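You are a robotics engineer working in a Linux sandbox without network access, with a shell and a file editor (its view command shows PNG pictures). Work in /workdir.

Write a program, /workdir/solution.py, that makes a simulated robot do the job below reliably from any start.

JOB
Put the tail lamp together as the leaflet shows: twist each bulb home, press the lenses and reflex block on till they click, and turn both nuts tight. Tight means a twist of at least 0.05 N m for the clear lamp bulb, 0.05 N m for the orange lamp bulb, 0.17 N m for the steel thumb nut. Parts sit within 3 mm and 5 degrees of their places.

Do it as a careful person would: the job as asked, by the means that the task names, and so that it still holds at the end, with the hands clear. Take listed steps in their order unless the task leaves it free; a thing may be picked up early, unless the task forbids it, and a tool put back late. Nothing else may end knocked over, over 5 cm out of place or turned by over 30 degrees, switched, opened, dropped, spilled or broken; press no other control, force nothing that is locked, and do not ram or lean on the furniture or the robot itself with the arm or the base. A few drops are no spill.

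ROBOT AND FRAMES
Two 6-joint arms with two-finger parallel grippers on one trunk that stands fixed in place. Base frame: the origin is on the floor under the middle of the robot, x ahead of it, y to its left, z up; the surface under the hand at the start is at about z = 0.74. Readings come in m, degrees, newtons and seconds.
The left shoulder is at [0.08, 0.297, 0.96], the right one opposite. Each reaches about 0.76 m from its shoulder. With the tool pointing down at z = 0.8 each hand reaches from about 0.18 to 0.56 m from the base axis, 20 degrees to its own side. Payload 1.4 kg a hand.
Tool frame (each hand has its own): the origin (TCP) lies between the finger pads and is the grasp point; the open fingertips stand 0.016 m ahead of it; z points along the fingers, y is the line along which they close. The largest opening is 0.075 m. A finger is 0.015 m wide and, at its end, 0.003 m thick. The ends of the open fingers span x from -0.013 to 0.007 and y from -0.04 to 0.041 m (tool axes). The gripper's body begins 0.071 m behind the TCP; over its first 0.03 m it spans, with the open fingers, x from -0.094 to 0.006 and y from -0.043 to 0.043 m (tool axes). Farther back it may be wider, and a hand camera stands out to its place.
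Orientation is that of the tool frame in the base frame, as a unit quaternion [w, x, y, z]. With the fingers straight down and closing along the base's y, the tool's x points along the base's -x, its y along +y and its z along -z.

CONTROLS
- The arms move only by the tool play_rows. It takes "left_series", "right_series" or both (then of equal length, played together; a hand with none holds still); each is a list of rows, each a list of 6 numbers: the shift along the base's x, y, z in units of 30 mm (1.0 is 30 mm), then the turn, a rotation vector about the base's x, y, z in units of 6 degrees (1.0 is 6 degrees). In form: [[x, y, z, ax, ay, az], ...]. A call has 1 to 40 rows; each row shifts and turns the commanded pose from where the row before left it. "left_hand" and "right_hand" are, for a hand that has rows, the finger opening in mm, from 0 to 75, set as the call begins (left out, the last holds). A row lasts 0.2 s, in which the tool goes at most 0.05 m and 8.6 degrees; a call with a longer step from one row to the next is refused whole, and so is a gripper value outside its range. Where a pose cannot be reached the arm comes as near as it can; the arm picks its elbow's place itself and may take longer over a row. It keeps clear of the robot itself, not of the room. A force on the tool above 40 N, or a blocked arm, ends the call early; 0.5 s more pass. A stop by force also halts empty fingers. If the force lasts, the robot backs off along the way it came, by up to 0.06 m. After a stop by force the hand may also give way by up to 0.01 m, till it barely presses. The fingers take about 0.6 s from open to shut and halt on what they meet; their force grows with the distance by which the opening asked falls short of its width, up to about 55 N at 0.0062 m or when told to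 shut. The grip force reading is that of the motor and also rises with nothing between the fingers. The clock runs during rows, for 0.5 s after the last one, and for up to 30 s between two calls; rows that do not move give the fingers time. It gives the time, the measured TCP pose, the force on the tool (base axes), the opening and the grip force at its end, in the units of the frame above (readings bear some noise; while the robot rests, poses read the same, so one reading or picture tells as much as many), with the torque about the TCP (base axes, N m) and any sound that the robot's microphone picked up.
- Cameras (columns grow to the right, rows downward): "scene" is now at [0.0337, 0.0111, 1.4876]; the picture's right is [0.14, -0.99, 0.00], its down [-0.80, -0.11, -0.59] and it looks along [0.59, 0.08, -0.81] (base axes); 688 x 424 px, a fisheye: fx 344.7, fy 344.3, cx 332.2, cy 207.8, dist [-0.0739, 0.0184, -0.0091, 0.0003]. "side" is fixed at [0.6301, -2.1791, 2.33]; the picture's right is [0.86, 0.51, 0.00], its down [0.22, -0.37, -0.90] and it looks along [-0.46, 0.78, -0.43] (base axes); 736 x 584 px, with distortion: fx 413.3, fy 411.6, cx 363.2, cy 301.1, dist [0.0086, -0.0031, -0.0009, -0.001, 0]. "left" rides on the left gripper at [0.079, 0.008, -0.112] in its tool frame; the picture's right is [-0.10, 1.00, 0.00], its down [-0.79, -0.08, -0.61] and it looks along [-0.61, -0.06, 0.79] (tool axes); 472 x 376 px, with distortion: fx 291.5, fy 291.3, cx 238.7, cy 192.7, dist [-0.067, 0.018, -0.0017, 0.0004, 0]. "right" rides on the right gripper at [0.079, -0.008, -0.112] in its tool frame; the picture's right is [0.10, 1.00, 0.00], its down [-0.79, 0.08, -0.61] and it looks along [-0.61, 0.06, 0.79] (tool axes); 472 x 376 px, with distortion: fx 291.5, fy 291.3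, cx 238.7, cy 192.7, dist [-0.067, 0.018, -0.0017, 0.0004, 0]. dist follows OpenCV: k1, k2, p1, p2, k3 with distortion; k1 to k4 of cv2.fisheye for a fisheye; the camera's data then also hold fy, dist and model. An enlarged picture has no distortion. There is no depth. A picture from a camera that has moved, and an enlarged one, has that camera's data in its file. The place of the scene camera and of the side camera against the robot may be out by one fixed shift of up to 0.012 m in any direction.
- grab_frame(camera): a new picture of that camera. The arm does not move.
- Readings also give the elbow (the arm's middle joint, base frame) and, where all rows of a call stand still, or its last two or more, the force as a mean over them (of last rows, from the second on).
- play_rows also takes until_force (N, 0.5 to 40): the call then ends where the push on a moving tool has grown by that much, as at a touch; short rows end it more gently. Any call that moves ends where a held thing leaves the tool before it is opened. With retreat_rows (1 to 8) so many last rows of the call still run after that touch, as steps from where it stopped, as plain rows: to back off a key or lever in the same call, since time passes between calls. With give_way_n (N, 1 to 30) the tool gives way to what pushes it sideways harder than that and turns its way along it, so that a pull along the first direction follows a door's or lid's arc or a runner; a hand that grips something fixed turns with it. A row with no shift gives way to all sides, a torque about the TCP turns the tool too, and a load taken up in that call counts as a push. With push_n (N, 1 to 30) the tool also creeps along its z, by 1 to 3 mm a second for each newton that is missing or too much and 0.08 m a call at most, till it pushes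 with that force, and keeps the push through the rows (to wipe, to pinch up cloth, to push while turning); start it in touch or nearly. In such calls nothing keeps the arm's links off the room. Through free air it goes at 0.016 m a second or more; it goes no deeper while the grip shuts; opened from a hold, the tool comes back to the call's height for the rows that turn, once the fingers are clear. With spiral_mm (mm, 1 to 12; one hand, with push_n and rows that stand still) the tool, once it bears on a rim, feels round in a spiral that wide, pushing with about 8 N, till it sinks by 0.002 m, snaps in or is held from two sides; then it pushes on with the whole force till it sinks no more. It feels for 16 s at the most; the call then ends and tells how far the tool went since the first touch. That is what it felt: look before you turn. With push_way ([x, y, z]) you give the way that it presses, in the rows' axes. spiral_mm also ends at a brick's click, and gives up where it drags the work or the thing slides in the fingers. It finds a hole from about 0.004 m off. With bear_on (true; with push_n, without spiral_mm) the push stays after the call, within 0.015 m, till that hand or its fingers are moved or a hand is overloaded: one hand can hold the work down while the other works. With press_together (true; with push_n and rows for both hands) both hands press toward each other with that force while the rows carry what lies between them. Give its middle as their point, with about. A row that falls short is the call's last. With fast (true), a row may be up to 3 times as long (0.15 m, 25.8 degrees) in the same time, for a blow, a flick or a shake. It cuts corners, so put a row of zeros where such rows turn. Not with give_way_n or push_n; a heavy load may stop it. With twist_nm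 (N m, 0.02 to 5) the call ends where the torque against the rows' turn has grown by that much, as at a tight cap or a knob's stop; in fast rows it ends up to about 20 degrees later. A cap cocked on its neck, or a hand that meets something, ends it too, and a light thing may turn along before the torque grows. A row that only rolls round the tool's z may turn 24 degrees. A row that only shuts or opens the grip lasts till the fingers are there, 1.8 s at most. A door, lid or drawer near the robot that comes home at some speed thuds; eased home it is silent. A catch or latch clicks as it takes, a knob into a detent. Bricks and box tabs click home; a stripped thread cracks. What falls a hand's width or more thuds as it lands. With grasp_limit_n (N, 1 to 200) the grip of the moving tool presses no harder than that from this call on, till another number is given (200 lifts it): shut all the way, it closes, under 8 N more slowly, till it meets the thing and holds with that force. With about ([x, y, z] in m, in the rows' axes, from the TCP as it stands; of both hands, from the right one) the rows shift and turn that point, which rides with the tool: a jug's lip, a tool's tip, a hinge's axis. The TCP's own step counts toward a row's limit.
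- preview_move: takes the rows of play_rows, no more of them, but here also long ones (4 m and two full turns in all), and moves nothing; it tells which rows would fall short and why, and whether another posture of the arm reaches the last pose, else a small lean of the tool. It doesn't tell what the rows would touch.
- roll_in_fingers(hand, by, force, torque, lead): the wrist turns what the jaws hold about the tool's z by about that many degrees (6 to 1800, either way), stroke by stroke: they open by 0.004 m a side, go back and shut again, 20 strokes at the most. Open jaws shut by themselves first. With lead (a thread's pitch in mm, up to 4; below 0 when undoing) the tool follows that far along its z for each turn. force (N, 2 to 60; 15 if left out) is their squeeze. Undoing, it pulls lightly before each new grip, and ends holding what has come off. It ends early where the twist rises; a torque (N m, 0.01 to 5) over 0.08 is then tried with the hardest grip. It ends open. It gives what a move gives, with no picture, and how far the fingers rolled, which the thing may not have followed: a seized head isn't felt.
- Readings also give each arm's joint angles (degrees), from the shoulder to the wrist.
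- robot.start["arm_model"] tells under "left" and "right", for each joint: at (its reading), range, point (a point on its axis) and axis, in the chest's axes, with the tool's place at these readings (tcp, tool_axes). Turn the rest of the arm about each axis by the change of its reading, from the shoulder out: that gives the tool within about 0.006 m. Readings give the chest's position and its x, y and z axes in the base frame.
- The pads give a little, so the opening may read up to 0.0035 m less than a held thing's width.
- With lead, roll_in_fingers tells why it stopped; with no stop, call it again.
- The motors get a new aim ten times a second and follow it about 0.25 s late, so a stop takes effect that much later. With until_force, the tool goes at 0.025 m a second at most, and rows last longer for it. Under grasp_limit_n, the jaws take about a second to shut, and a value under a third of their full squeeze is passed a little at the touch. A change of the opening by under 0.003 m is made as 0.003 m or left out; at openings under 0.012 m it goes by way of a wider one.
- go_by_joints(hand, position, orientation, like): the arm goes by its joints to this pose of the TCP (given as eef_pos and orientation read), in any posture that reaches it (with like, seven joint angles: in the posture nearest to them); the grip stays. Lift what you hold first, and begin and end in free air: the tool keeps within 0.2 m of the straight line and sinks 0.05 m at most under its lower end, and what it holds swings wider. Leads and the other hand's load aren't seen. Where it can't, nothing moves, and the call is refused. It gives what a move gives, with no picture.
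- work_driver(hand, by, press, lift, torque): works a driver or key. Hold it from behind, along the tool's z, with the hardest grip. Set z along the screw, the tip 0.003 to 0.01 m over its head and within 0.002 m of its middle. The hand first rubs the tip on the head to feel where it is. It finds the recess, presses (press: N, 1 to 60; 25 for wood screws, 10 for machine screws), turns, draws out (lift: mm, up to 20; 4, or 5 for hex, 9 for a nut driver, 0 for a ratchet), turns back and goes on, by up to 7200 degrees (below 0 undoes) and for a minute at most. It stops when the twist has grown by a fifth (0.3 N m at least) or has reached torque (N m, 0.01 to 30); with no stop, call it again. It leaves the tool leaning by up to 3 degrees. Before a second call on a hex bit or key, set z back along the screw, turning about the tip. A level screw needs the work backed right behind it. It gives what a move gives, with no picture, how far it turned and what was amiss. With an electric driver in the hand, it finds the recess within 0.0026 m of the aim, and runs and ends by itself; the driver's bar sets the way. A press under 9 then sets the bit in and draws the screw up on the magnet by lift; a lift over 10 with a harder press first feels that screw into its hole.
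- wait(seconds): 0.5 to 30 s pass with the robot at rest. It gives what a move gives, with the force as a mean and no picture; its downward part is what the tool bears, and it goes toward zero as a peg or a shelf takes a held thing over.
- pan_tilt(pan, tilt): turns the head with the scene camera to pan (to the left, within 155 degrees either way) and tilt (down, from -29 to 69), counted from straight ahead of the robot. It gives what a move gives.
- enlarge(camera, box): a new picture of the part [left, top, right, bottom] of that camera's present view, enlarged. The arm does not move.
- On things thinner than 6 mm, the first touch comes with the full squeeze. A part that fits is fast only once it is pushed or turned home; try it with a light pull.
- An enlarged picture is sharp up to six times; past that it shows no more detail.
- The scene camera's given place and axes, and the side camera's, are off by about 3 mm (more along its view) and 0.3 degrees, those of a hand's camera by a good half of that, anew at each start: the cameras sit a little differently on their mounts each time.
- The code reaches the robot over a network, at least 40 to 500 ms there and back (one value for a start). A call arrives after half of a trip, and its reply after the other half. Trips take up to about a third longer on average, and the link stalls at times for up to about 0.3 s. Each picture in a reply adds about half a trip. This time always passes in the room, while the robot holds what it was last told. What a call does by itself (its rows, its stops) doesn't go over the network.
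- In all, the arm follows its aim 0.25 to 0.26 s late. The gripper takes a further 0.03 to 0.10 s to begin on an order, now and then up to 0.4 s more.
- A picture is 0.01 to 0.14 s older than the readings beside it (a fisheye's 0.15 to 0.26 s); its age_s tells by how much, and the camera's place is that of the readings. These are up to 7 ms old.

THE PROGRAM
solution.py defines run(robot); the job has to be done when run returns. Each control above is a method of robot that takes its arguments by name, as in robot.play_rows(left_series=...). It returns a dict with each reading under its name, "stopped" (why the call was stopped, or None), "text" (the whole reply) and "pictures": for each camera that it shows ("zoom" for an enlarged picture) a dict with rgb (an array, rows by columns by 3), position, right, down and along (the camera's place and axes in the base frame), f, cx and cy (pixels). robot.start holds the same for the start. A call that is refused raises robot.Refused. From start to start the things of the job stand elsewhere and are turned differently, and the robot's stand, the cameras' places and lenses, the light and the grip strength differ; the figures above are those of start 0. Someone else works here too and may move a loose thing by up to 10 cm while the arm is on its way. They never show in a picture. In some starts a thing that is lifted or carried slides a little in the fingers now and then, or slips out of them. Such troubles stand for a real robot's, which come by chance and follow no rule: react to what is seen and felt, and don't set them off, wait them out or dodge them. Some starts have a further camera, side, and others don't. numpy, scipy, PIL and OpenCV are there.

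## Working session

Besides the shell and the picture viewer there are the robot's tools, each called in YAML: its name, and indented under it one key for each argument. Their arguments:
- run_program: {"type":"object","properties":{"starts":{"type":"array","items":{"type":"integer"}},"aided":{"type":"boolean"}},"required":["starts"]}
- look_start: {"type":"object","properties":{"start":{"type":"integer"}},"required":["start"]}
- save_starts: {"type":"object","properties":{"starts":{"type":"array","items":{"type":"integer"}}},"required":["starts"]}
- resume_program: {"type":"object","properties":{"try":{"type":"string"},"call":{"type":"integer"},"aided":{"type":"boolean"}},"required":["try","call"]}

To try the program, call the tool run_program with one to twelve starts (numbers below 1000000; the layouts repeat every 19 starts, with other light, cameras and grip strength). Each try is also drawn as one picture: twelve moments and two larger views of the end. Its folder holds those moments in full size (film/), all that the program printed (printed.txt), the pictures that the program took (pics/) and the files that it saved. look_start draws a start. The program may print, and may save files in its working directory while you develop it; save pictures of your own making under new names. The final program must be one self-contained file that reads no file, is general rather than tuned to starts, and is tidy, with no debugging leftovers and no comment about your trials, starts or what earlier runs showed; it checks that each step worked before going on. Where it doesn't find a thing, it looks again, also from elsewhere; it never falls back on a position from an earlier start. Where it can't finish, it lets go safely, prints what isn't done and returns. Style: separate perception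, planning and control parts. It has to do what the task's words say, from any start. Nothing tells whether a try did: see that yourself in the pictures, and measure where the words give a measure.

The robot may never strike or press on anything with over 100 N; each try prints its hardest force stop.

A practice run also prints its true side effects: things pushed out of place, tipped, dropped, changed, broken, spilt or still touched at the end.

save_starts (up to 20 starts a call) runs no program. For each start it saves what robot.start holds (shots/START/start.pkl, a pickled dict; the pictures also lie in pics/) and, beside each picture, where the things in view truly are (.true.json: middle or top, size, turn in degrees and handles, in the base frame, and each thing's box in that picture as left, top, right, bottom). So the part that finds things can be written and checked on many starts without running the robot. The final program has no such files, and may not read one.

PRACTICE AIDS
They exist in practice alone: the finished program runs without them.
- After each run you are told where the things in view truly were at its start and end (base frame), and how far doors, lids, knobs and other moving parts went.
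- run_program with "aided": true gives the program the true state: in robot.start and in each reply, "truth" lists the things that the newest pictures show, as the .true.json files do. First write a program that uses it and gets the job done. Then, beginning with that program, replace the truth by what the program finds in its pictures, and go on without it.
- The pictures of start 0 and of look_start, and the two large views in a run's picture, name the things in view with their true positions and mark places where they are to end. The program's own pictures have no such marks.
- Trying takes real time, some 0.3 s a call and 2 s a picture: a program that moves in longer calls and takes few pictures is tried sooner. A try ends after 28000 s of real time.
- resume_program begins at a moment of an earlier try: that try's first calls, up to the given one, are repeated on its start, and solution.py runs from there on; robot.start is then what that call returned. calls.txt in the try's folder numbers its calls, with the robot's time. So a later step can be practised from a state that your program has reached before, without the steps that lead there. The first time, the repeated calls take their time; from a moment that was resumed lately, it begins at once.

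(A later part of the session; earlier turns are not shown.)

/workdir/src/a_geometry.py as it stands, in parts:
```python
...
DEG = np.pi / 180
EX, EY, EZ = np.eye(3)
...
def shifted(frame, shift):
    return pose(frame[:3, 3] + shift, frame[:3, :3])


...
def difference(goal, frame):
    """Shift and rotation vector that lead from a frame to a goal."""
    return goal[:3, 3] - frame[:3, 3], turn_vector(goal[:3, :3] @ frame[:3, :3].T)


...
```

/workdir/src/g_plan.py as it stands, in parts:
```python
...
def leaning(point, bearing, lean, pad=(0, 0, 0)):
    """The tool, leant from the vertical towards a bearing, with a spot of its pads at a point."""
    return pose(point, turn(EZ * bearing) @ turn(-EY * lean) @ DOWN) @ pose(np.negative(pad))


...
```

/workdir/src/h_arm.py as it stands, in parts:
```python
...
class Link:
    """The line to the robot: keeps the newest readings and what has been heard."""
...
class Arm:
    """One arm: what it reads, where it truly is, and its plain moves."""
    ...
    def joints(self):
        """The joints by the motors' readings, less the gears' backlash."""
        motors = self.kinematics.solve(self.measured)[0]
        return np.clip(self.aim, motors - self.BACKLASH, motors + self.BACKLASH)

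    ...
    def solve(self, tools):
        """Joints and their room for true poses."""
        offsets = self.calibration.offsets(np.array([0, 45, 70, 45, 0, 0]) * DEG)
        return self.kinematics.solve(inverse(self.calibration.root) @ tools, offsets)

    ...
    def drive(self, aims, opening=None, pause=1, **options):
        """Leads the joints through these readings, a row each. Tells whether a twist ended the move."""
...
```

```bash
cd /workdir && cat src/j_skills.py src/k_job.py
```

```text
# =============================================================================
# Control: what one hand does, guided by its camera
# =============================================================================

GRIP_FORCE = {"reflector": 45, "bulb": 45, "lens": 45, "block": 45, "nut": 200, "rim": 200, "plate": 200}
TIGHT_LAG = {"bulb": 1.7 * DEG, "nut": 2.8 * DEG}       # the wrist gives by a degree for 0.125 N m
THREAD_PITCH = 1 * MM
DRAG_FORCE = 4.0
STIR_FORCE = {"reflector": 2.0, "bulb": 1.2, "lens": 2.0, "block": 2.0, "nut": 1.4, "rim": 2.0}


class Hand:
    """An arm with its camera. Each skill checks its outcome and raises a Mishap if that is amiss."""

    def __init__(self, link, bench, side):
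        self.link, self.bench = link, bench
        self.arm = Arm(link, side)
        self.eye = HandEye(link, bench, self.arm)
        self.parked = False

    def travel(self, goal, opening=None):
        path = plan_path(self.bench, self.arm, goal, max(opening or 0, self.arm.opening))
        if path is None:
            raise Mishap(f"the {self.arm.side} hand has no free way")
        self.parked = False
        self.arm.follow(path, opening=opening)

    def approach(self, goal, opening=None, focus=None):
        self.travel(goal, opening)
        if focus and len(LIES[focus.kind]) > 1:
            self.eye.check_lie(focus)
        self.eye.check_surroundings(focus)

    def outstretched(self, bearing, reach, height, lean=0.0, aside=0.0):
        """A pose of the tool at some bearing and reach from the arm's root."""
        place = self.arm.kinematics.root * [1, 1, 0] + turn(EZ * bearing) @ [reach, 0, height]
        return leaning(place, bearing + aside, lean)

    def park(self):
        """Takes the arm out of the way of the other one and of the scene camera."""
        if not self.parked:
            self.travel(self.outstretched(88 * DEG * self.arm.mirror, 0.26, 0.98))
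            self.parked = True

    def calibrate(self):
        """Learns where the camera and the tool truly are, from a few looks at the plate."""
        plate, mounted = self.bench.plate, False
        way = plate.position - self.arm.kinematics.root
        for reach, height, lean, aside in ((0.42, 0.93, 15, 0), (0.47, 0.89, 25, 25), (0.44, 0.88, 15, -25)):
            self.travel(self.outstretched(np.arctan2(way[1], way[0]), reach, height, lean * DEG, aside * DEG), WIDEST)
            mounted = mounted or self.eye.learn_mount()
            self.eye.locate(plate)

    def close_in(self, focus, local, heights, tolerance, spot=PAD):
        """Comes down by these heights over a pose in the focus' frame till a spot of the tool is right above it."""
        arm = self.arm
        for height in heights:
            goal, tool = shifted(focus.frame @ local, EZ * height), arm.tool
            miss = carry(goal, spot) - carry(tool, spot)
            aligned = np.linalg.norm(difference(goal, tool)[1]) < 0.8 * DEG
            if aligned and np.linalg.norm(miss[:2]) < tolerance and abs(miss[2]) < 1.5 * MM + height / 20:
                return
            arm.creep(shifted(tool, miss) if aligned else goal)
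            self.eye.locate(focus)

    def pick(self, hop):
        arm, thing = self.arm, hop.thing
        self.approach(shifted(thing.frame @ hop.take, EZ * 50 * MM), hop.opening, thing)
        self.close_in(thing, hop.take, np.array([28, 26, 24]) * MM, 2 * MM)
        thing.doubt = 0.2 * MM      # from farther down, its heading shows less well
        self.close_in(thing, hop.take, np.array([1, 0, 0]) * MM, 1.2 * MM)
        arm.set_fingers(0, GRIP_FORCE[thing.kind])
        if abs(arm.opening + 1 * MM - hop.grasp.width) > 3 * MM:
            arm.set_fingers(hop.opening)
            raise Mishap(f"the fingers missed the {thing.kind}")
        grip = inverse(arm.tool) @ thing.frame
        arm.held, arm.grip = thing, shifted(grip, -EY * carry(grip @ hop.take, PAD)[1])
        arm.rise(25 * MM)
        self.eye.inspect()

    def let_go(self, opening, frame):
        """Leaves the held part, which is then taken to lie at a frame."""
        arm, thing = self.arm, self.arm.held
        thing.frame, thing.doubt, arm.held = frame, 3 * MM, None
        arm.set_fingers(opening)
        arm.rise(40 * MM)

    def put_down(self, places):
        arm = self.arm
        frame, opening = self._plan_leave(places)
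        goal = frame @ inverse(arm.grip)
        self.approach(shifted(goal, EZ * 60 * MM))
        self.bench.hazards.append(frame[:3, 3])     # in case that the way down is blocked
        arm.follow(straight(arm.tool, shifted(goal, EZ * 15 * MM), 9 * MM))
        arm.creep(shifted(goal, -EZ * 1.5 * MM))
        self.bench.hazards.pop()
        self.let_go(opening, settled(arm.held.at(frame)))

    def _plan_leave(self, places):
        plan = plan_leave(self.bench, self.arm, places)
        if plan is None:
            raise Mishap(f"the {self.arm.held.kind} cannot be brought to its place with this grip")
        return plan

    def insert(self, seat):
        """Brings the held part down into a seat and leaves it there."""
        arm, thing, base, levels = self.arm, self.arm.held, self.bench.first(seat.base), seat.levels
        frame, opening = self._plan_leave([self.bench.place_of(seat)])
        local = shifted(inverse(base.frame) @ frame, -EZ * levels.release)
        self.travel(shifted(base.frame @ local @ inverse(arm.grip), EZ * levels.entry))
        self.eye.locate(base)
        self.eye.inspect()
        self.close_in(base, local @ inverse(arm.grip), [levels.entry - 3 * MM], 3 * MM, arm.grip[:3, 3])
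        for mouth in levels.mouths:
            self._pass_mouth(base, shifted(local, EZ * mouth))
        self._lower(base, shifted(local, EZ * levels.release))
        arm.follow([arm.tool], pause=0)
        self.let_go(opening, shifted(base.frame @ local, EZ * levels.rest))

    def _miss(self, base, local):
        """How far the held part's foot is from a pose in the base's frame."""
        return (self.arm.tool @ self.arm.grip - base.frame @ local)[:3, 3]

    def _pass_mouth(self, base, local):
        """Lines the held part up just above a mouth and works it in, anew till that succeeds."""
        arm = self.arm

        def inside():
            self.eye.locate(base)
            self.eye.inspect()
            miss = self._miss(base, local)
            return miss[2] < -2.6 * MM and np.linalg.norm(miss[:2]) < 4.5 * MM

        for _ in range(5):
            self.close_in(base, local @ inverse(arm.grip), np.array([5, 3.5, 2.5, 2]) * MM, 1 * MM, arm.grip[:3, 3])
            arm.creep(shifted(arm.tool, -self._miss(base, local) - EZ * 5.5 * MM), 3 * MM)
            if inside():
                return
            self._stir(base, local, 3.5 * MM)
            if inside():
                return
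            arm.rise(10 * MM)
            self.eye.locate(base)
        raise Mishap(f"the {arm.held.kind} does not go into its seat")

    def _lower(self, base, local):
        """Takes the held part on down to a pose in the base's frame, and works it loose where it sticks."""
        arm, pushes = self.arm, [2 * MM, 6 * MM, 7 * MM, 12 * MM, 20 * MM]
        while (height := self._miss(base, local)[2]) > 1.8 * MM:
            if not pushes:
                raise Mishap(f"the {arm.held.kind} sticks on its way down")
            if pushes[0] > 6 * MM:
                self._stir(base, shifted(local, EZ * height), min(height - 1 * MM, 3.5 * MM))
            goal = shifted(base.frame @ local, np.r_[self._miss(base, local)[:2] / 2, -pushes.pop(0)])
            arm.follow(straight(arm.tool, goal @ inverse(arm.grip), 4 * MM))
            self.eye.locate(base)

    def _stir(self, base, local, depth):
        """Bears lightly on a mouth, twisting and feeling round in growing circles, till the part sinks or slides."""
        arm, foot = self.arm, base.frame @ local
        angles, twist = np.arange(10) * np.pi / 4, min(2 * MM / arm.held.shape.radius, 2.5 * DEG)
        for aside in np.geomspace(0.45, STIR_FORCE[arm.held.kind], 6):
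            tools = np.array([turned(foot, EZ * twist * np.sin(0.55 * angle)) for angle in angles]) @ inverse(arm.grip)
            forces = aside * np.column_stack([np.cos(angles), np.sin(angles), 0 * angles]) - (1.7 + aside) * EZ
            arm.push(tools, arm.grip[:3, 3], forces, pause=0)
            miss = self._miss(base, local)
            if miss[2] < -depth or np.linalg.norm(miss[:2]) > 4 * MM:
                break
            angles += 10 * np.pi / 4
        else:
            arm.push(foot @ inverse(arm.grip), arm.grip[:3, 3], np.outer([3.5, 4.5, 5], -EZ))
        arm.push(foot @ inverse(arm.grip), arm.grip[:3, 3], np.outer([2], -EZ), pause=0)

    def withdraw(self):
        """Gets clear of the work after a mishap, and puts down what is held."""
        arm = self.arm
        if not arm.held and arm.squeezing:
            arm.set_fingers(arm.opening + 6 * MM)
        if arm.tool[2, 3] < TABLE + 0.1:
            arm.rise(40 * MM)
        if arm.held:
            self.put_down(free_places(self.bench, arm.held) or [arm.held.frame])

    def check_seated(self, seat, height):
        """Makes sure that the part in a seat stands straight, and no higher than this."""
        thing, plate = seat.thing, self.bench.plate
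        local = inverse(plate.frame) @ thing.frame
        try:
            self.eye.locate(thing, spread(np.array([0.7, 0.7, 3]) * MM, np.array([2, 2, 0.5]) * DEG))
            seen = inverse(plate.frame) @ thing.frame
        finally:
            thing.frame = plate.frame @ local
        if seen[2, 3] > height + 3 * MM or angle_between(seen[:3, 2], EZ) > 8 * DEG:
            raise Mishap(f"the {seat.name} does not sit as it should")

    def drag(self, drag):
        """Bears on a part with a fingertip and draws it along the table."""
        arm, thing = self.arm, drag.thing
        self.approach(shifted(thing.frame @ drag.take, EZ * 35 * MM), WIDEST, thing)
        self.close_in(thing, drag.take, np.array([10, 6, 5]) * MM, 2 * MM, drag.spot)
        start, bearing = thing.frame @ drag.take, -DRAG_FORCE * EZ
        path = straight(start, shifted(start, drag.pull), 4 * MM)
        arm.push(start, drag.spot, np.outer([0, 0.4, 0.7, 1], bearing), pause=0)
        self.bench.forget(thing)
        arm.push(np.array(path), drag.spot, [bearing + 0.5 * DRAG_FORCE * unit(drag.pull)] * len(path))
        arm.push(arm.tool, drag.spot, np.outer([0.7, 0.3, 0], bearing), pause=0)
        arm.rise(35 * MM)

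    def press(self, tool, strengths):
        """Presses ever harder with the shut fingers at this pose; tells whether something clicked."""
        arm, plate = self.arm, self.bench.plate
        local = inverse(plate.frame) @ tool
        self.approach(shifted(tool, EZ * 25 * MM), 0.0, plate)
        self.close_in(plate, local, np.array([6, 4]) * MM, 2 * MM, FINGERTIP)
        arm.creep(shifted(plate.frame @ local, -EZ * 3 * MM), 4 * MM)
        for forces in itertools.pairwise((1, *strengths)):
            arm.push(arm.tool, FINGERTIP, np.outer(np.linspace(*forces, 5)[1:], -EZ), pause=3)
            if clicked := self.link.has_heard("snap"):
                break
        arm.push(arm.tool, FINGERTIP, np.outer([10, 5, 2, 0], -EZ))
        arm.rise(30 * MM)
        return clicked

    def twist(self, seat, stroke, most):
        """Turns a seated part clockwise, stroke by stroke, till it is tight."""
        arm, thing, plate, total = self.arm, seat.thing, self.bench.plate, 0.0

        def arc(start, end, lift=0.0):
            bearings = np.linspace(start, end, int(abs(end - start) / (7.5 * DEG)) + 2)[1:]
            return [shifted(twisting_tool(thing, bearing, stroke.lean), EZ * lift) for bearing in bearings]

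        self.approach(arc(stroke.start, stroke.start, 40 * MM)[0], stroke.opening, plate)
        self.close_in(plate, inverse(plate.frame) @ arc(stroke.start, stroke.start)[0], [22 * MM, 20 * MM], 1.5 * MM)
        tight = False
        while not tight and total < most:
            if total:
                arm.follow(arc(stroke.end, stroke.start, 2 * MM))
                self.eye.locate(plate)
            self.close_in(plate, inverse(plate.frame) @ arc(stroke.start, stroke.start)[0], [1 * MM] * 2, 2 * MM)
            arm.creep(arc(stroke.start, stroke.start)[0])
            arm.set_fingers(0, GRIP_FORCE[thing.kind])
            if arm.opening < 15 * MM:
                raise Mishap(f"the fingers missed the {seat.name}")
            tight, angle = self._stroke(arc, stroke, TIGHT_LAG[thing.kind])
            arm.set_fingers(stroke.opening)
            total += max(angle, 5 * DEG)
            room = thing.position[2] - TABLE - seat.levels.home
            thing.frame = shifted(thing.frame, -EZ * (room if tight else min(room, THREAD_PITCH * angle / 2 / np.pi)))
        arm.rise(35 * MM)
        if not tight:
            raise Mishap(f"the {seat.name} does not get tight")

    def _stroke(self, arc, stroke, tight_lag):
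        """Turns the gripped part freely, and by small steps where it resists. Tells if it is tight, and the angle."""
        arm, bearing, small_steps = self.arm, stroke.start, 0
        while bearing > stroke.end + 1e-6:
            if small_steps:
                goal = max(bearing - 2.5 * DEG, stroke.end)
                arm.follow(arc(bearing, goal, -1 * MM), pause=2)
                bearing, small_steps = goal, small_steps - 1
            elif arm.follow(arc(bearing, stroke.end, -1 * MM), twist_nm=0.12):
                bearing, small_steps = bearing + wrap(heading(arm.tool) + np.pi - bearing), 8
            else:
                bearing = stroke.end
            if arm.lag > tight_lag:
                return True, stroke.start - bearing
        return False, stroke.start - bearing
# =============================================================================
# The job
# =============================================================================

PATIENCE = 30       # attempts in a row that make no further part fast, before giving up
# For parts that are twisted: the opening between strokes, the stroke wanted, and the most that they may need.
TWISTS = {"bulb": (34 * MM, 110 * DEG, 300 * DEG), "nut": (30 * MM, 200 * DEG, 4000 * DEG)}

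CLICK_FORCES, NUDGE_FORCES = (15, 22, 28, 34), (10,)
NUDGE_SPOTS = {"reflector": (24, 0), "rim": (165, 20)}      # for parts that only lie in their seats


class Fitter:
    """Works through the leaflet's steps."""

    def __init__(self, robot):
        self.link, self.bench = Link(robot), Bench()
        self.overseer = Overseer(self.link, self.bench)
        self.hands = [Hand(self.link, self.bench, side) for side in SIDES]
        self.arms = [hand.arm for hand in self.hands]
        self.uncalibrated, self.troubled = list(self.hands), []
        self.planner = Planner(self.bench, self.arms)

    def undone(self):
        return [seat for seat in self.bench.seats if not seat.fast]

    def work(self):
        fewest, idle = len(self.undone()), 0
        while self.undone() and idle < PATIENCE:
            self.attempt(self.advance)
            if self.link.has_heard("pop"):      # a catch has let go, and it could be any of them
                for seat in self.bench.seats:
                    seat.fast &= not seat.clicked
            idle = 0 if len(self.undone()) < fewest else idle + 1
            fewest = min(fewest, len(self.undone()))

    def leave(self):
        """Lets go of everything and takes the hands clear."""
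        for hand in self.troubled:
            self.attempt(hand.withdraw)
        for hand in self.hands:
            self.attempt(hand.park)

    def attempt(self, action):
        try:
            action()
        except Mishap as mishap:
            print(f"Mishap: {mishap}.")
            self.troubled = [hand for hand in self.hands if not hand.parked]

    def advance(self):
        """Does the next thing that there is to do."""
        step = next(step for step in self.bench.steps if self.undone()[0] in step)
        filled = [seat for seat in step if seat.thing and not seat.fast]
        if self.troubled:
            self.troubled.pop().withdraw()
        elif not self.bench.plate:
            self.park()
            self.overseer.look_anew()
            if not self.bench.plate:
                raise Mishap("the back plate is not to be seen")
        elif self.uncalibrated:
            self.hand_of(self.uncalibrated[-1].arm).calibrate()
            self.uncalibrated.pop()
        elif filled:
            self.fasten(filled[0])
        else:
            self.fetch([seat for seat in step if not seat.thing])

    def park(self):
        for hand in self.hands:
            hand.park()

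    def hand_of(self, arm):
        """The hand of an arm, with the other one out of its way."""
        hand, other = sorted(self.hands, key=lambda hand: hand.arm is not arm)
        other.park()
        return hand

    def fetch(self, seats):
        """Makes one move towards filling one of these seats."""
        self.park()
        self.overseer.take_stock()
        move = self.planner.prepare() or self.planner.next_move(seats)
        if move is None:
            self.overseer.look_anew()
            raise Mishap(f"no part for the {seats[0].name} is in sight and in reach")
        if isinstance(move, Drag):
            self.hand_of(move.arm).drag(move)
        else:
            self.make_hop(move)

    def make_hop(self, hop):
        hand = self.hand_of(hop.arm)
        self.planner.shunned.append(hop.thing.frame @ hop.take)
        hand.pick(hop)
        self.planner.shunned[-1] = hop.place @ hop.leave
        if hop.seat is None:
            hand.put_down([hop.place])
        else:
            hand.insert(hop.seat)
        if hop.seat in self.bench.seats:
            hop.seat.thing = hop.thing
            hand.check_seated(hop.seat, hop.seat.levels.rest)
            hop.seat.fast = hop.seat.kind in NUDGE_SPOTS
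        self.planner.shunned.pop()

    def fasten(self, seat):
        if seat.kind in TWISTS:
            self.twist_home(seat)
        elif seat.kind in NUDGE_SPOTS:
            self.nudge_home(seat)
        else:
            self.press_home(seat)
        seat.fast = True

    def twist_home(self, seat):
        opening, wanted, most = TWISTS[seat.kind]
        stroke = plan_stroke(self.bench, self.arms, seat.thing, opening, wanted)
        if stroke is None:
            raise Mishap(f"there is no room to turn the {seat.name}")
        hand = self.hand_of(stroke.arm)
        hand.twist(seat, stroke, most)
        hand.check_seated(seat, seat.levels.home)

    def press(self, seat, spot, forces):
        """Presses on a spot of a seated part's top; gives the hand that did it."""
        thing = seat.thing
        point = carry(thing.frame, np.r_[np.multiply(spot, MM), thing.shape.corners[:, 2].max()])
        plan = plan_press(self.bench, self.arms, thing, point)
        if plan is None:
            raise Mishap(f"there is no room to press the {seat.name}")
        hand = self.hand_of(plan[0])
        seat.clicked |= hand.press(plan[1], forces)
        return hand

    def press_home(self, seat):
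        self.press(seat, (0, 0), CLICK_FORCES)
        if not seat.clicked:
            raise Mishap(f"the {seat.name} does not click")
        seat.thing.frame = self.bench.place_of(seat, seat.levels.home)

    def nudge_home(self, seat):
        for side in (-1, 1):
            hand = self.press(seat, np.multiply(NUDGE_SPOTS[seat.kind], side), NUDGE_FORCES)
        hand.check_seated(seat, seat.levels.home)


def run(robot):
    fitter = Fitter(robot)
    fitter.work()
    fitter.leave()
    undone = ", ".join(seat.name for seat in fitter.undone())
    print(f"Not done: {undone}." if undone else "The tail lamp is put together.")
```

```bash
cd /workdir && python dev/build.py && wc solution.py && cat dev/build.py dev/dbg.py | head -120; cat dev/sum.sh
```

```text
  2467  14372 121925 solution.py
import sys,glob
# usage: build.py [files...]: concatenates into solution.py
fs=sys.argv[1:] or sorted(glob.glob('/workdir/src/*.py'))
open('/workdir/solution.py','w').write('\n\n\n'.join(open(f).read().strip('\n') for f in fs)+'\n')
compile(open('/workdir/solution.py').read(),'s','exec')
import sys,glob
# usage: dbg.py "stop='lens',mishaps=1" : debug build
src='\n\n\n'.join(open(f).read().strip('\n') for f in sorted(glob.glob('/workdir/src/*.py'))+['/workdir/dev/z_debug.py']+sys.argv[2:])+'\nCONFIG=dict(%s)\n'%sys.argv[1]+"CONFIG.update(CONFIG.get('per',{}).get(int(os.getcwd().split('start')[-1].split('_')[0]),{}))\n"
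compile(src,'s','exec'); open('/workdir/solution.py','w').write(src)
#!/bin/bash
# usage: sum.sh NNN : short summary of runs
for d in /workdir/runs/$1*; do echo "== $(basename $d)"; python - $d <<'P'
import sys,re
out=[];cur=None
for l in open(sys.argv[1]+'/log.txt'):
    w=l.split()
    if len(w)<3 or not w[0].isdigit(): out.append('\n'+l.rstrip()); continue
    k=w[2]
    if k=='PICK': m=re.search(r'lean (\S+) > (\S+) (\S+)',l); out.append(' |%s %s%s %s>%s%s'%(w[0],w[3][0].upper(),w[5][:3],m[1],m[2],'t' if m[3][0]=='[' else 'k' if 'rack' in m[3] else ''))
    elif k=='_PASS_MOUTH': out.append(' m')
    elif k=='inspect' and l[11:15]=='    ': out.append('.')
    elif k=='_STIR': out.append('s')
    elif k=='TWIST': out.append(' tw')
    elif k=='DRAG': out.append(' |%s drag'%w[0])
    elif k=='stroke': out.append('T' if 'True' in l else '~')
    elif k=='press' and w[3]!='0': out.append('p')
    elif k=='!!' and 'torque' not in l: out.append('(%s %s)'%(w[0] if 'snap' not in l else '',' '.join(w[3:]).replace('[]','').split(';')[0][:40].strip()))
    elif k=='MISHAP': out.append(' **%s %s**'%(w[0],' '.join(w[3:])[:60]))
    elif k=='FORGET': out.append(' F:%s'%w[4][:3])
    elif k in('take_stock','look_anew') and 'missing []' not in l: out.append(' miss'+','.join(re.findall(r"\('(\w+)'",l)))
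    elif k=='END': out.append('\nEND %s t=%s undone %d %s'%(w[0],w[1],l.count("'")//2,l[l.rindex('real'):].strip()))
    elif k=='Traceback': out.append('\nTraceback')
s=''.join(out); s=re.sub(r'~{4,}',lambda m:'~%d'%len(m[0]),s); print(s.replace('( snap)','!'))
P
done
```

run_program:
  starts: [109,111]

```text
start 109: the program ran to its end; ended at 1766 s after 1236 calls; force stops 0; side effects: none; picture: runs/035_start109/film.png
truly, at the start (base frame, m): lamp back plate middle [0.535, -0.1, 0.758], turned -90.0 degrees; lamp reflector middle [0.572, 0.282, 0.751], turned -117.0 degrees; lamp reflector middle [0.653, 0.154, 0.751], turned -167.0 degrees; lamp reflector middle [0.48, 0.165, 0.751], turned 12.0 degrees; lamp reflector middle [0.41, 0.326, 0.751], turned -94.0 degrees; lamp rim middle [0.646, -0.106, 0.746], turned -88.0 degrees; clear lamp bulb middle [0.472, 0.253, 0.751], turned 122.0 degrees; orange lamp bulb middle [0.58, -0.375, 0.751], turned -91.0 degrees; clear lamp bulb middle [0.407, -0.182, 0.751], turned -97.0 degrees; clear lamp bulb middle [0.472, -0.037, 0.751], turned -42.0 degrees; red lens middle [0.489, -0.433, 0.769], turned -174.0 degrees; orange lens middle [0.434, -0.314, 0.769], turned 52.0 degrees; clear lens middle [0.388, -0.412, 0.769], turned -140.0 degrees; red lens middle [0.458, -0.582, 0.769], turned -4.0 degrees; red reflex block middle [0.685, -0.375, 0.753], turned 146.0 degrees; steel thumb nut middle [0.411, 0.087, 0.748], turned 172.0 degrees
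truly, at the end (base frame, m): lamp back plate middle [0.524, -0.091, 0.758], turned -96.0 degrees; lamp reflector middle [0.522, -0.107, 0.769], turned -153.0 degrees; lamp reflector middle [0.535, 0.02, 0.769], turned -4.0 degrees; lamp reflector middle [0.528, -0.044, 0.769], turned -169.0 degrees; lamp rim middle [0.524, -0.091, 0.758], turned -96.0 degrees; red lens middle [0.515, -0.171, 0.781], turned -96.0 degrees; orange lens middle [0.529, -0.044, 0.781], turned 174.0 degrees; clear lens middle [0.522, -0.107, 0.781], turned -96.0 degrees; red lens middle [0.535, 0.02, 0.781], turned 84.0 degrees; red reflex block middle [0.511, -0.218, 0.765], turned -96.0 degrees; steel thumb nut middle [0.541, 0.076, 0.772], turned 24.0 degrees; steel thumb nut middle [0.506, -0.259, 0.772], turned 96.0 degrees
Mishap: the reflector does not show where it should be.
The tail lamp is put together.

start 111: the program ran to its end; ended at 2396 s after 1490 calls; force stops 0; side effects: none; picture: runs/035_start111/film.png
truly, at the start (base frame, m): lamp back plate middle [0.591, -0.016, 0.758], turned -93.0 degrees; lamp reflector middle [0.478, 0.126, 0.751], turned 71.0 degrees; lamp reflector middle [0.42, 0.264, 0.751], turned -104.0 degrees; lamp reflector middle [0.504, 0.382, 0.751], turned -44.0 degrees; lamp reflector middle [0.541, 0.229, 0.751], turned 17.0 degrees; lamp rim middle [0.729, -0.002, 0.746], turned -80.0 degrees; clear lamp bulb middle [0.451, 0.039, 0.751], turned 133.0 degrees; orange lamp bulb middle [0.399, 0.143, 0.751], turned 155.0 degrees; clear lamp bulb middle [0.48, -0.056, 0.768], turned -80.0 degrees; clear lamp bulb middle [0.413, -0.232, 0.751], turned 172.0 degrees; red lens middle [0.563, -0.44, 0.769],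 turned 148.0 degrees; orange lens middle [0.49, -0.129, 0.769], turned -104.0 degrees; clear lens middle [0.743, -0.308, 0.769], turned 95.0 degrees; red lens middle [0.511, -0.254, 0.769], turned -8.0 degrees; red reflex block middle [0.457, -0.422, 0.753], turned -39.0 degrees; steel thumb nut middle [0.628, 0.283, 0.748], turned -149.0 degrees
truly, at the end (base frame, m): lamp back plate middle [0.536, -0.042, 0.758], turned -92.0 degrees; lamp reflector middle [0.536, -0.059, 0.769], turned 40.0 degrees; lamp reflector middle [0.54, 0.069, 0.769], turned -118.0 degrees; lamp reflector middle [0.538, 0.005, 0.769], turned -104.0 degrees; lamp reflector middle [0.534, -0.123, 0.769], turned -46.0 degrees; lamp rim middle [0.536, -0.042, 0.758], turned -92.0 degrees; clear lamp bulb middle [0.54, 0.07, 0.782], turned 99.0 degrees; orange lamp bulb middle [0.538, 0.006, 0.782], turned 64.0 degrees; clear lamp bulb middle [0.534, -0.122, 0.782], turned -164.0 degrees; clear lamp bulb middle [0.536, -0.058, 0.782], turned 133.0 degrees; red lens middle [0.54, 0.07, 0.781], turned 88.0 degrees; orange lens middle [0.538, 0.006, 0.781], turned -92.0 degrees; clear lens middle [0.536, -0.058, 0.781], turned 178.0 degrees; red lens middle [0.534, -0.122, 0.781], turned 88.0 degrees; red reflex block middle [0.533, -0.169, 0.765], turned 88.0 degrees; steel thumb nut middle [0.532, -0.21, 0.772], turned 112.0 degrees
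Mishap: the lens does not go into its seat.
The tail lamp is put together.
```

View /workdir/runs/035_start111/film.png

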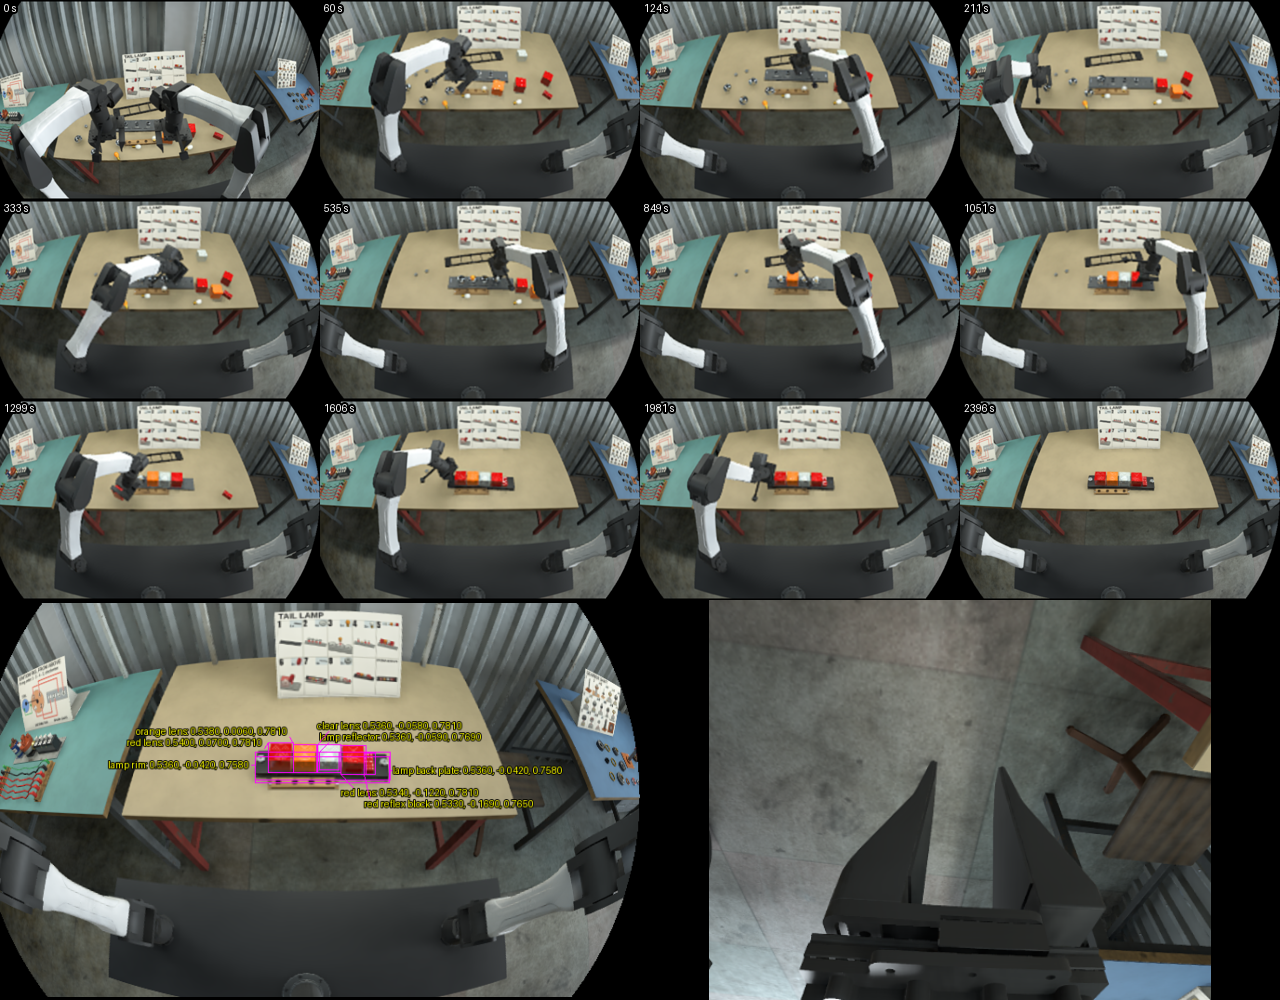

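```bash
cd /workdir && cp solution.py old/solution_035.py && cp -r src old/src_035 && cat src/a_geometry.py | sed -n 75,156p; dev/lg 033:86 270 330 | cut -c1-260 | head -70
```

```text
def heading(frame):
    return np.arctan2(frame[1, 0], frame[0, 0])


def wrap(angle, period=2 * np.pi):
    return (angle + period / 2) % period - period / 2


def angle_between(first, second):
    return np.arccos(np.clip(unit(first) @ unit(second), -1, 1))


class Kinematics:
    """Closed-form model of an arm. Joints: yaw, shoulder, elbow, pitch, swing, roll."""

    OUTSET, UPPER, FORE, WRIST = 0.02, 0.264, 0.25225, 0.074
    FORE_BEND = -13.76 * DEG
    TOOL = np.array([0.044, 0.0, 0.1663])
    LOW = np.array([-140.0, -86, 12, -87, -86, -116]) * DEG
    HIGH = np.array([140.0, 116, 172, 87, 86, 116]) * DEG

    def __init__(self, side):
        self.mirror = 1.0 if side == "left" else -1.0
        self.root = np.array([0.06, 0.3 * self.mirror, 0.96])

    def within_limits(self, joints, margin):
        return np.clip(joints, self.LOW + margin, self.HIGH - margin)

    def chain(self, joints):
        """Tool pose, and a point and the axis of each joint."""
        yaw, shoulder, elbow, pitch, swing, roll = joints
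        out = np.array([np.cos(yaw), np.sin(yaw), 0.0])
        across = np.array([-out[1], out[0], 0.0])

        def ray(angle):
            return np.sin(angle) * out + np.cos(angle) * EZ

        lead = ray(shoulder + elbow + pitch)
        hinge = ray(shoulder + elbow + pitch + np.pi / 2)
        points = np.cumsum([self.root, self.OUTSET * out, self.UPPER * ray(shoulder),
                            self.FORE * ray(shoulder + elbow + self.FORE_BEND),
                            self.WRIST * lead, np.zeros(3)], axis=0)
        z = np.cos(swing) * lead + np.sin(swing) * across
        level = np.cos(swing) * across - np.sin(swing) * lead
        rotation = np.stack([np.cos(roll) * hinge + np.sin(roll) * level,
                             np.cos(roll) * level - np.sin(roll) * hinge, z], axis=1)
        axes = np.array([EZ, across, across, across, -hinge, z])
        return pose(points[5] + rotation @ self.TOOL, rotation), points, axes

    def forward(self, joints):
        return self.chain(joints)[0]

    def jacobian(self, joints):
        tool, points, axes = self.chain(joints)
        return np.hstack([np.cross(axes, tool[:3, 3] - points), axes]).T

    def solve(self, tools, offsets=0.0):
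        """Joints for one pose or a stack of poses, and their room to the limits (below 0: unreachable).

        offsets tells by how much the joints stand beyond their readings."""
        rotation = tools[..., :3, :3]
        x, z = rotation[..., 0], rotation[..., 2]
        wrist = tools[..., :3, 3] - rotation @ self.TOOL - self.root
        yaw = np.arctan2(wrist[..., 1], wrist[..., 0])
        cos, sin = np.cos(yaw), np.sin(yaw)
        swing = np.arcsin(np.clip(z[..., 1] * cos - z[..., 0] * sin, -1, 1))
        lead = np.arctan2(z[..., 0] * cos + z[..., 1] * sin, z[..., 2]) % (2 * np.pi)
        hinge = np.stack([np.cos(lead) * cos, np.cos(lead) * sin, -np.sin(lead)], axis=-1)
        roll = np.arctan2(-np.sum(rotation[..., 1] * hinge, -1), np.sum(x * hinge, -1))
        out = np.hypot(wrist[..., 0], wrist[..., 1]) - self.OUTSET - self.WRIST * np.sin(lead)
        up = wrist[..., 2] - self.WRIST * np.cos(lead)
        span = np.hypot(out, up)
        bend = np.arccos(np.clip((span ** 2 - self.UPPER ** 2 - self.FORE ** 2)
                                 / (2 * self.UPPER * self.FORE), -1, 1))
        shoulder = np.arctan2(out, up) - np.arctan2(self.FORE * np.sin(bend),
                                                    self.UPPER + self.FORE * np.cos(bend))
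        elbow = bend - self.FORE_BEND
        joints = np.stack([yaw, shoulder, elbow, lead - shoulder - elbow, swing, roll], axis=-1)
        room = np.minimum(joints - offsets - self.LOW, self.HIGH - joints + offsets).min(axis=-1)
        stretch = np.minimum(self.UPPER + self.FORE - span, 0) * 10
        return joints, np.minimum(room, (bend - 20 * DEG) / 2 + stretch)
274 take_stock calls 10 missing [] head [30.6 1.3 1477.8] real 427 cpu 33
274 PICK left grey reflector [192.2 156. 751.3] lean -20 > -20 TAIL reflector cost 16.3 q [-54.5 32.8 125. 42.3 1.1 4.3]
276 !! ["left hand out of reach, approached as far as the arm can: row 8 (row 8: the arm would meet the robot's body; short by 0.009 m and 0.0 degrees)"]
276 MISHAP a pose is out of reach
280 take_stock calls 2 missing [] head [30.6 1.3 1477.8] real 440 cpu 34
280 PICK right grey reflector [192.7 155.8 751.3] lean 40 > 40 TAIL reflector cost 14.3 q [66.7 63.6 60.2 68. 38.6 -108.6]
282 !! ["right hand out of reach, approached as far as the arm can: row 9 (row 9: the arm would meet the robot's body; short by 0.008 m and 0.0 degrees)"]
282 MISHAP a pose is out of reach
282 END undone ['TAIL reflector', 'TURN bulb', 'STOP bulb', 'BACK bulb', 'TAIL bulb', 'TURN lens', 'BACK lens', 'STOP lens', 'TAIL lens', 'reflex block', 'lamp rim', 'lef
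```

```bash
cd /workdir && cat dev/z_debug.py | head -150; ls exp; cat dev/pt; cat dev/plan_test.py
```

```text
import os, sys, time, pickle, types, traceback, glob, re
np.set_printoptions(precision=1,suppress=True,linewidth=220); cv2.setNumThreads(1)
LOG=open('log.txt','w'); G=types.SimpleNamespace(n=0,clock=0,truth=[],depth=0,t0=time.time(),fitter=None,last=None)
def log(*a): print('%4d %5.0f'%(G.n,G.clock),' '*G.depth,*a,file=LOG,flush=True)
_shapes={('S',k):v for k,v in SHAPES.items()}; _shapes.update({('F',k):v for k,v in FINGERS.items()}); _shapes.update({('O',0):OPEN_FINGERS,('P',0):PALM})
_mod=types.ModuleType('sol'); sys.modules['sol']=_mod
for _k,_v in list(globals().items()):
    if isinstance(_v,type) and _v.__module__==Thing.__module__ and _v is not Thing: _v.__module__='sol'; setattr(_mod,_k,_v)
Thing.__module__='sol'; _mod.Thing=Thing
class _P(pickle.Pickler):
    def persistent_id(s,o):
        if isinstance(o,Shape): return next(k for k,v in _shapes.items() if v is o)
        if o is G.robot: return ('R',0)
class _U(pickle.Unpickler):
    def persistent_load(s,k): return G.robot if k[0]=='R' else _shapes[k]
def wrapm(cls,name,before=None,after=None):
    f=getattr(cls,name)
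    def g(self,*a,**k):
        if before: before(self,*a,**k); G.depth+=1
        try: r=f(self,*a,**k)
        except Mishap as e:
            if after: after(self,e,*a,**k)
            raise
        finally:
            if before: G.depth-=1
        if after: after(self,r,*a,**k)
        return r
    setattr(cls,name,g)
def _called(self,r,name,**k):
    G.n+=1
    if isinstance(r,Exception): log('REFUSED',r); return
    G.clock=r.get('clock',G.clock)
    if r.get('truth') and name in('enlarge','grab_frame'): G.truth=r['truth']['things'] if isinstance(r['truth'],dict) else r['truth']
    if r.get('stopped') or r.get('heard') or 'out of reach' in r['text']: log('!!',(r.get('stopped') or '')[:70],r.get('heard',''),[l for l in r['text'].split('\n') if 'out of reach' in l])
wrapm(Link,'call',None,_called)
def truth(thing,pos=None):
    if not G.truth: return ''
    pos=thing.middle if pos is None else pos; c=[x for x in G.truth if x['name'].endswith(thing.kind)]; pl=[x for x in G.truth if x['name'].endswith('plate')]
    if not c: return ''
    x=min(c,key=lambda x:np.linalg.norm(np.array(x['centre'])-pos))
    if np.linalg.norm(np.array(x['centre'])-pos)>.05: return 'T far'
    if pl and thing.kind!='plate':
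        P=G.fitter.bench.plate.frame; y=pl[0]['yaw']*DEG; y=heading(P)+wrap(y-heading(P),np.pi)
        return 'T%s tilt %s est%s'%(carry(inverse(pose([*pl[0]['centre'][:2],TABLE],turn(EZ*y))),x['centre'])*1e3,x['tilt'],carry(inverse(P),pos)*1e3)
    return 'T%s yaw %s'%(np.array(x['centre'])*1e3,x['yaw'])
_align=align; FITS=[]
def align(view,things,screens,leeways,searches=1):
    f=_align(view,things,screens,leeways,searches); FITS.append((f,leeways)); return f
def _dump(tag,o):
    os.makedirs('st',exist_ok=True); _P(open('st/%04d_%s.pkl'%(G.n,tag),'wb')).dump(o)
def _slim():
    r=G.fitter.link.readings
    for k in('pictures','truth','arm_model'): r.pop(k,None)
    return G.fitter
_view=Camera.view
def _v(self,frame,point=None,width=None):
    v=_view(self,frame,point,width); G.last=v; return v
Camera.view=_v
def _loc0(self,*a,**k): FITS.clear(); G.tool=self.arm.tool; G.grip=self.arm.grip; _dump('eye',(_slim(),self,a,k))
def _loc(self,r,focus,*a,**k):
    fo=self.bench.lamp if focus is self.bench.plate else [focus]; f,L=max(FITS,key=lambda x:x[0].support()+.3*x[0].support(fo)); A=self.arm; d,w=difference(A.tool,G.tool); B=turn(-EZ*A.joints[0])
    log('locate',A.side[0],focus.kind,'x%d sup %.2f/%.2f n%d'%(len(FITS),f.support(),f.support(fo),f.sought(fo)),B@d*1e3,B@w/DEG,'slide',(L[1].root@L[1].state)[[0,1,2,5]]/[MM,MM,MM,DEG],truth(focus) if a or k else '','FAIL' if r else '')
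    print(G.n,A.side[0],f.support(),f.sought(),*A.aim,*A.joints,*A.tool[:3,3],*turn_vector(A.tool[:3,:3]),A.held is not None,file=CAL,flush=True)
wrapm(HandEye,'locate',_loc0,_loc); CAL=open('cal.txt','w')
def _ins(self,r,*a,**k):
    A=self.arm; d,w=difference(A.grip,G.grip); m=A.held.shape.middle
    log('inspect',A.held.kind,'x%d sup %.2f'%(len(FITS),max(f.support() for f,_ in FITS)),(carry(A.grip,m)-carry(G.grip,m))*1e3,w/DEG,'op %.1f'%(A.opening*1e3),truth(A.held,carry(A.tool@A.grip,m)),'FAIL' if r else '')
wrapm(HandEye,'inspect',_loc0,_ins)
wrapm(HandEye,'learn_mount',None,lambda s,r:log('mount',s.mount[:3,3]*1e3,'%.2f'%FITS[-1][0].support()))
def _lean(T): return round(float(np.arctan2(-T[2,0],-T[2,2])/DEG))
wrapm(Hand,'pick',lambda s,h:log('PICK',s.arm.side,h.thing.colour,h.thing.kind,h.thing.middle*1e3,'lean',_lean(h.thing.frame@h.take),'>',_lean(h.place@h.leave),h.seat.name if h.seat else h.place[:2,3]*1e3,'cost %.1f'%h.cost,'q',s.arm.solve(h.thing.frame@h.take)[0]/DEG))
for _n in('insert','put_down','press','twist','calibrate','check_seated','seat_rim','drag','_pass_mouth','_stir'):
    if hasattr(Hand,_n): wrapm(Hand,_n,lambda s,*a,_n=_n,**k:log(_n.upper(),s.arm.side,*[x.name for x in a if isinstance(x,Seat)],*['lean %.0f %.0f..%.0f'%(x.lean/DEG,x.start/DEG,x.end/DEG) for x in a if isinstance(x,Stroke)]))
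def _ci(s,r,focus,local,heights,tol,spot=PAD,**k):
    A=s.arm; g=focus.frame@local; log('close_in ->',turn(-EZ*A.joints[0])@(carry(A.tool,spot)-carry(g,spot))*1e3,difference(A.tool,g)[1]/DEG)
wrapm(Hand,'close_in',None,_ci)
wrapm(Hand,'_stroke',None,lambda s,r,*a:log('stroke',r if isinstance(r,Exception) else (r[0],round(r[1]/DEG)),'lag %.1f op %.1f'%(s.arm.lag/DEG,s.arm.opening*1e3),s.arm.reading('wrist_torque')))
wrapm(Arm,'push',None,lambda s,r,t,spot,f,**k:log('press' if f[-1][2]<-9 else 'push',np.array(f[-1]),turn(-EZ*s.joints[0])@(carry(s.tool,spot)-carry(np.reshape(t,(-1,4,4))[-1],spot))*1e3,s.reading('ft_force')))
for _n in('take_stock','look_anew'): wrapm(Overseer,_n,lambda s:(setattr(G,'n0',G.n),_dump('scene',_slim())),lambda s,r,_n=_n:log(_n,'calls',G.n-G.n0,'missing',s.bench.missing(),'head',s.camera.frame[:3,3]*1e3,'real %.0f cpu %.0f'%(time.time()-G.t0,time.process_time())))
wrapm(Bench,'forget',lambda s,t:log('FORGET',t.colour,t.kind,t.middle*1e3))
class _Stop(Exception): pass
def _adv(s):
    _dump('state',_slim())
    if s.bench.plate and not s.uncalibrated:
        for x in s.bench.seats:
            if x.kind in CONFIG.get('skip',()) or x.name in CONFIG.get('skip',()): x.fast=True
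    if not s.undone() or s.undone()[0].kind==CONFIG.get('stop') or time.time()-G.t0>CONFIG.get('real',4000) or os.path.exists('/workdir/STOP'): raise _Stop
def _adv1(s,r):
    if isinstance(r,Exception):
        log('MISHAP',r); G.mis=getattr(G,'mis',0)+1
        if G.mis>=CONFIG.get('mishaps',99): raise _Stop
wrapm(Fitter,'advance',_adv,_adv1)
def run(robot):
    G.robot=robot
    if robot.start.get('clock',1)>0:
        d,n=CONFIG['resume']; G.n=n; G.fitter=_U(open('/workdir/runs/%s/st/%04d_state.pkl'%(d,n),'rb')).load()
    else: G.fitter=Fitter(robot)
    try: G.fitter.work(); G.fitter.leave()
    except _Stop: pass
    except Exception: log(traceback.format_exc()); print('CRASH')
    log('END undone',[x.name for x in G.fitter.undone()],'real %.0f cpu %.0f'%(time.time()-G.t0,time.process_time()))
base0.py
base1.py
base2.py
drag1.py
e1.py
e10.py
e11.py
e12.py
e13.py
e14.py
e2.py
e3.py
e4.py
e5.py
e6.py
e7.py
e8.py
e9.py
f1.py
f2.py
topple.py
#!/bin/bash
cd /workdir; python dev/plan_test.py 0 1 2 3 4 5 6 7 8 9 > /tmp/p1 2>&1 & python dev/plan_test.py 10 11 12 13 14 15 16 17 18 > /tmp/p2 2>&1; wait; cat /tmp/p1 /tmp/p2
exec(open('/workdir/dev/lib.py').read())
class A:
    def __init__(s,side): s.side=side; s.kinematics=Kinematics(side); s.mirror=s.kinematics.mirror; s.solve=s.kinematics.solve; s.forward=s.kinematics.forward
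def lean(T): return round(float(np.arctan2(-T[2,0],-T[2,2])/DEG))
def bench_of(s):
    W=pickle.load(open(f'/workdir/data/w{s}.pkl','rb')); b=Bench(); b.table=W['table']; b.leaflet=W['leaflet']; b.things=[Thing(k,SHAPES[k],F,colour=c) for k,c,F in W['things']]; return b
arms=[A(s) for s in SIDES]
def play(s,b):
    out=[]; t0=time.time(); n=0; tm=0; P=Planner(b,arms)
    for step in b.steps:
        out.append('|'+step[0].kind[:2]); k=0
        while any(not x.thing for x in step):
            k+=1; t1=time.time(); h=P.prepare() or P.next_move([x for x in step if not x.thing]); tm=max(tm,time.time()-t1)
            if h is None or k>14:
                x=[x for x in step if not x.thing][0]; c=[t for t in b.loose if (t.kind,t.colour)==(x.kind,x.colour)]; out.append('NONE(%s%s)'%(x.name,c[0].middle[:2].round(2).tolist() if c else ' unseen'))
                if not c: break
                t=c[0]
            elif isinstance(h,Drag):
                t=h.thing; p=carry(t.frame@h.take,h.spot); a=(p-t.middle)*[1,1,0]*(t.kind=='rim'); t.frame=shifted(turned(t.frame,np.cross(a,h.pull)/(1.45*a@a+1e-9),p),h.pull); out.append('DRAG%.0f'%(np.linalg.norm(h.pull)*1e3)); continue
            else:
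                n+=1; t=h.thing; x=h.seat
                if t.kind!=step[0].kind: out.append('MOVE-%s%.0f'%(t.kind,np.linalg.norm(h.place[:3,3]-t.position)*1e3))
                elif V or max(lean(t.frame@h.take),lean(h.place@h.leave))>45 or (x and x.base=='plate' and h.cost>9) or abs(h.grasp.width-.048)<1e-4: out.append('%s%d>%d%s%s'%(h.arm.side[0].upper(),lean(t.frame@h.take),lean(h.place@h.leave),'t' if not x else 'k' if x.base=='rack' else '(%.0f)'%(h.cost-3),'E'*(abs(h.grasp.width-.048)<1e-4)))
                else: out[-1]+='.' if x and x.base=='plate' else 't'
                t.frame=h.place
            if x and x.base=='plate':
                x.thing=t; t.frame=b.place_of(x,x.levels.home)
                if t.kind in('bulb','nut'):
                    k_=plan_stroke(b,arms,t,*TWISTS[t.kind][:2]); out[-1]+=('~%d'%(round((k_.start-k_.end)/DEG)) if k_.start-k_.end<95*DEG else '') if k_ else '~NONE'
                if t.kind in('lens','block'):
                    k_=plan_press(b,arms,t,carry(t.frame,EZ*t.shape.corners[:,2].max())); out[-1]+='' if k_ else '!NONE'
    print(s,'%.0fs/%.0f'%(time.time()-t0,tm),n,*out,flush=True)
V='v' in sys.argv
if __name__=='__main__':
  for s in [int(a) for a in sys.argv[1:] if a.isdigit()] or range(19): play(s,bench_of(s))
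```

```bash
cd /workdir && cat > exp/keep.py <<'E'
import pickle
def run(robot):
    link=Link(robot); arm=Arm(link,'left'); other=Arm(link,'right'); K=arm.kinematics; rng=np.random.default_rng(1); out=[]
    q=other.joints.copy(); other.drive(list(np.linspace(q,np.array([-88,10,90,80,0,0])*DEG,30)))
    start=arm.measured
    while len(out)<220:
        z=rng.uniform(.75,.9); y=rng.uniform(-.1,.2); b=rng.uniform(-150,60)*DEG; l=rng.uniform(-25,45)*DEG
        x0=rng.uniform(.24,.34); T=leaning((x0,y,z),b,l)
        Ts=np.array([shifted(T,-EX*i*.006) for i in range(39)])
        if K.solve(Ts)[1][:22].min()<2*DEG: continue
        s,a=difference(T,start)
        rows=[np.r_[s/.03,a/(6*DEG)].tolist()]+[[-.2,0,0,0,0,0]]*38
        try: r=robot.preview_move(left_series=rows)
        except robot.Refused as e: print('ref',e); out.append((Ts,'ref')); continue
        out.append((Ts,r['text']))
        if len(out)<3: print(r['text'][:900])
    pickle.dump(out,open('keep.pkl','wb'))
E
python dev/build.py src/*.py exp/keep.py
```

```text
(no output)
```

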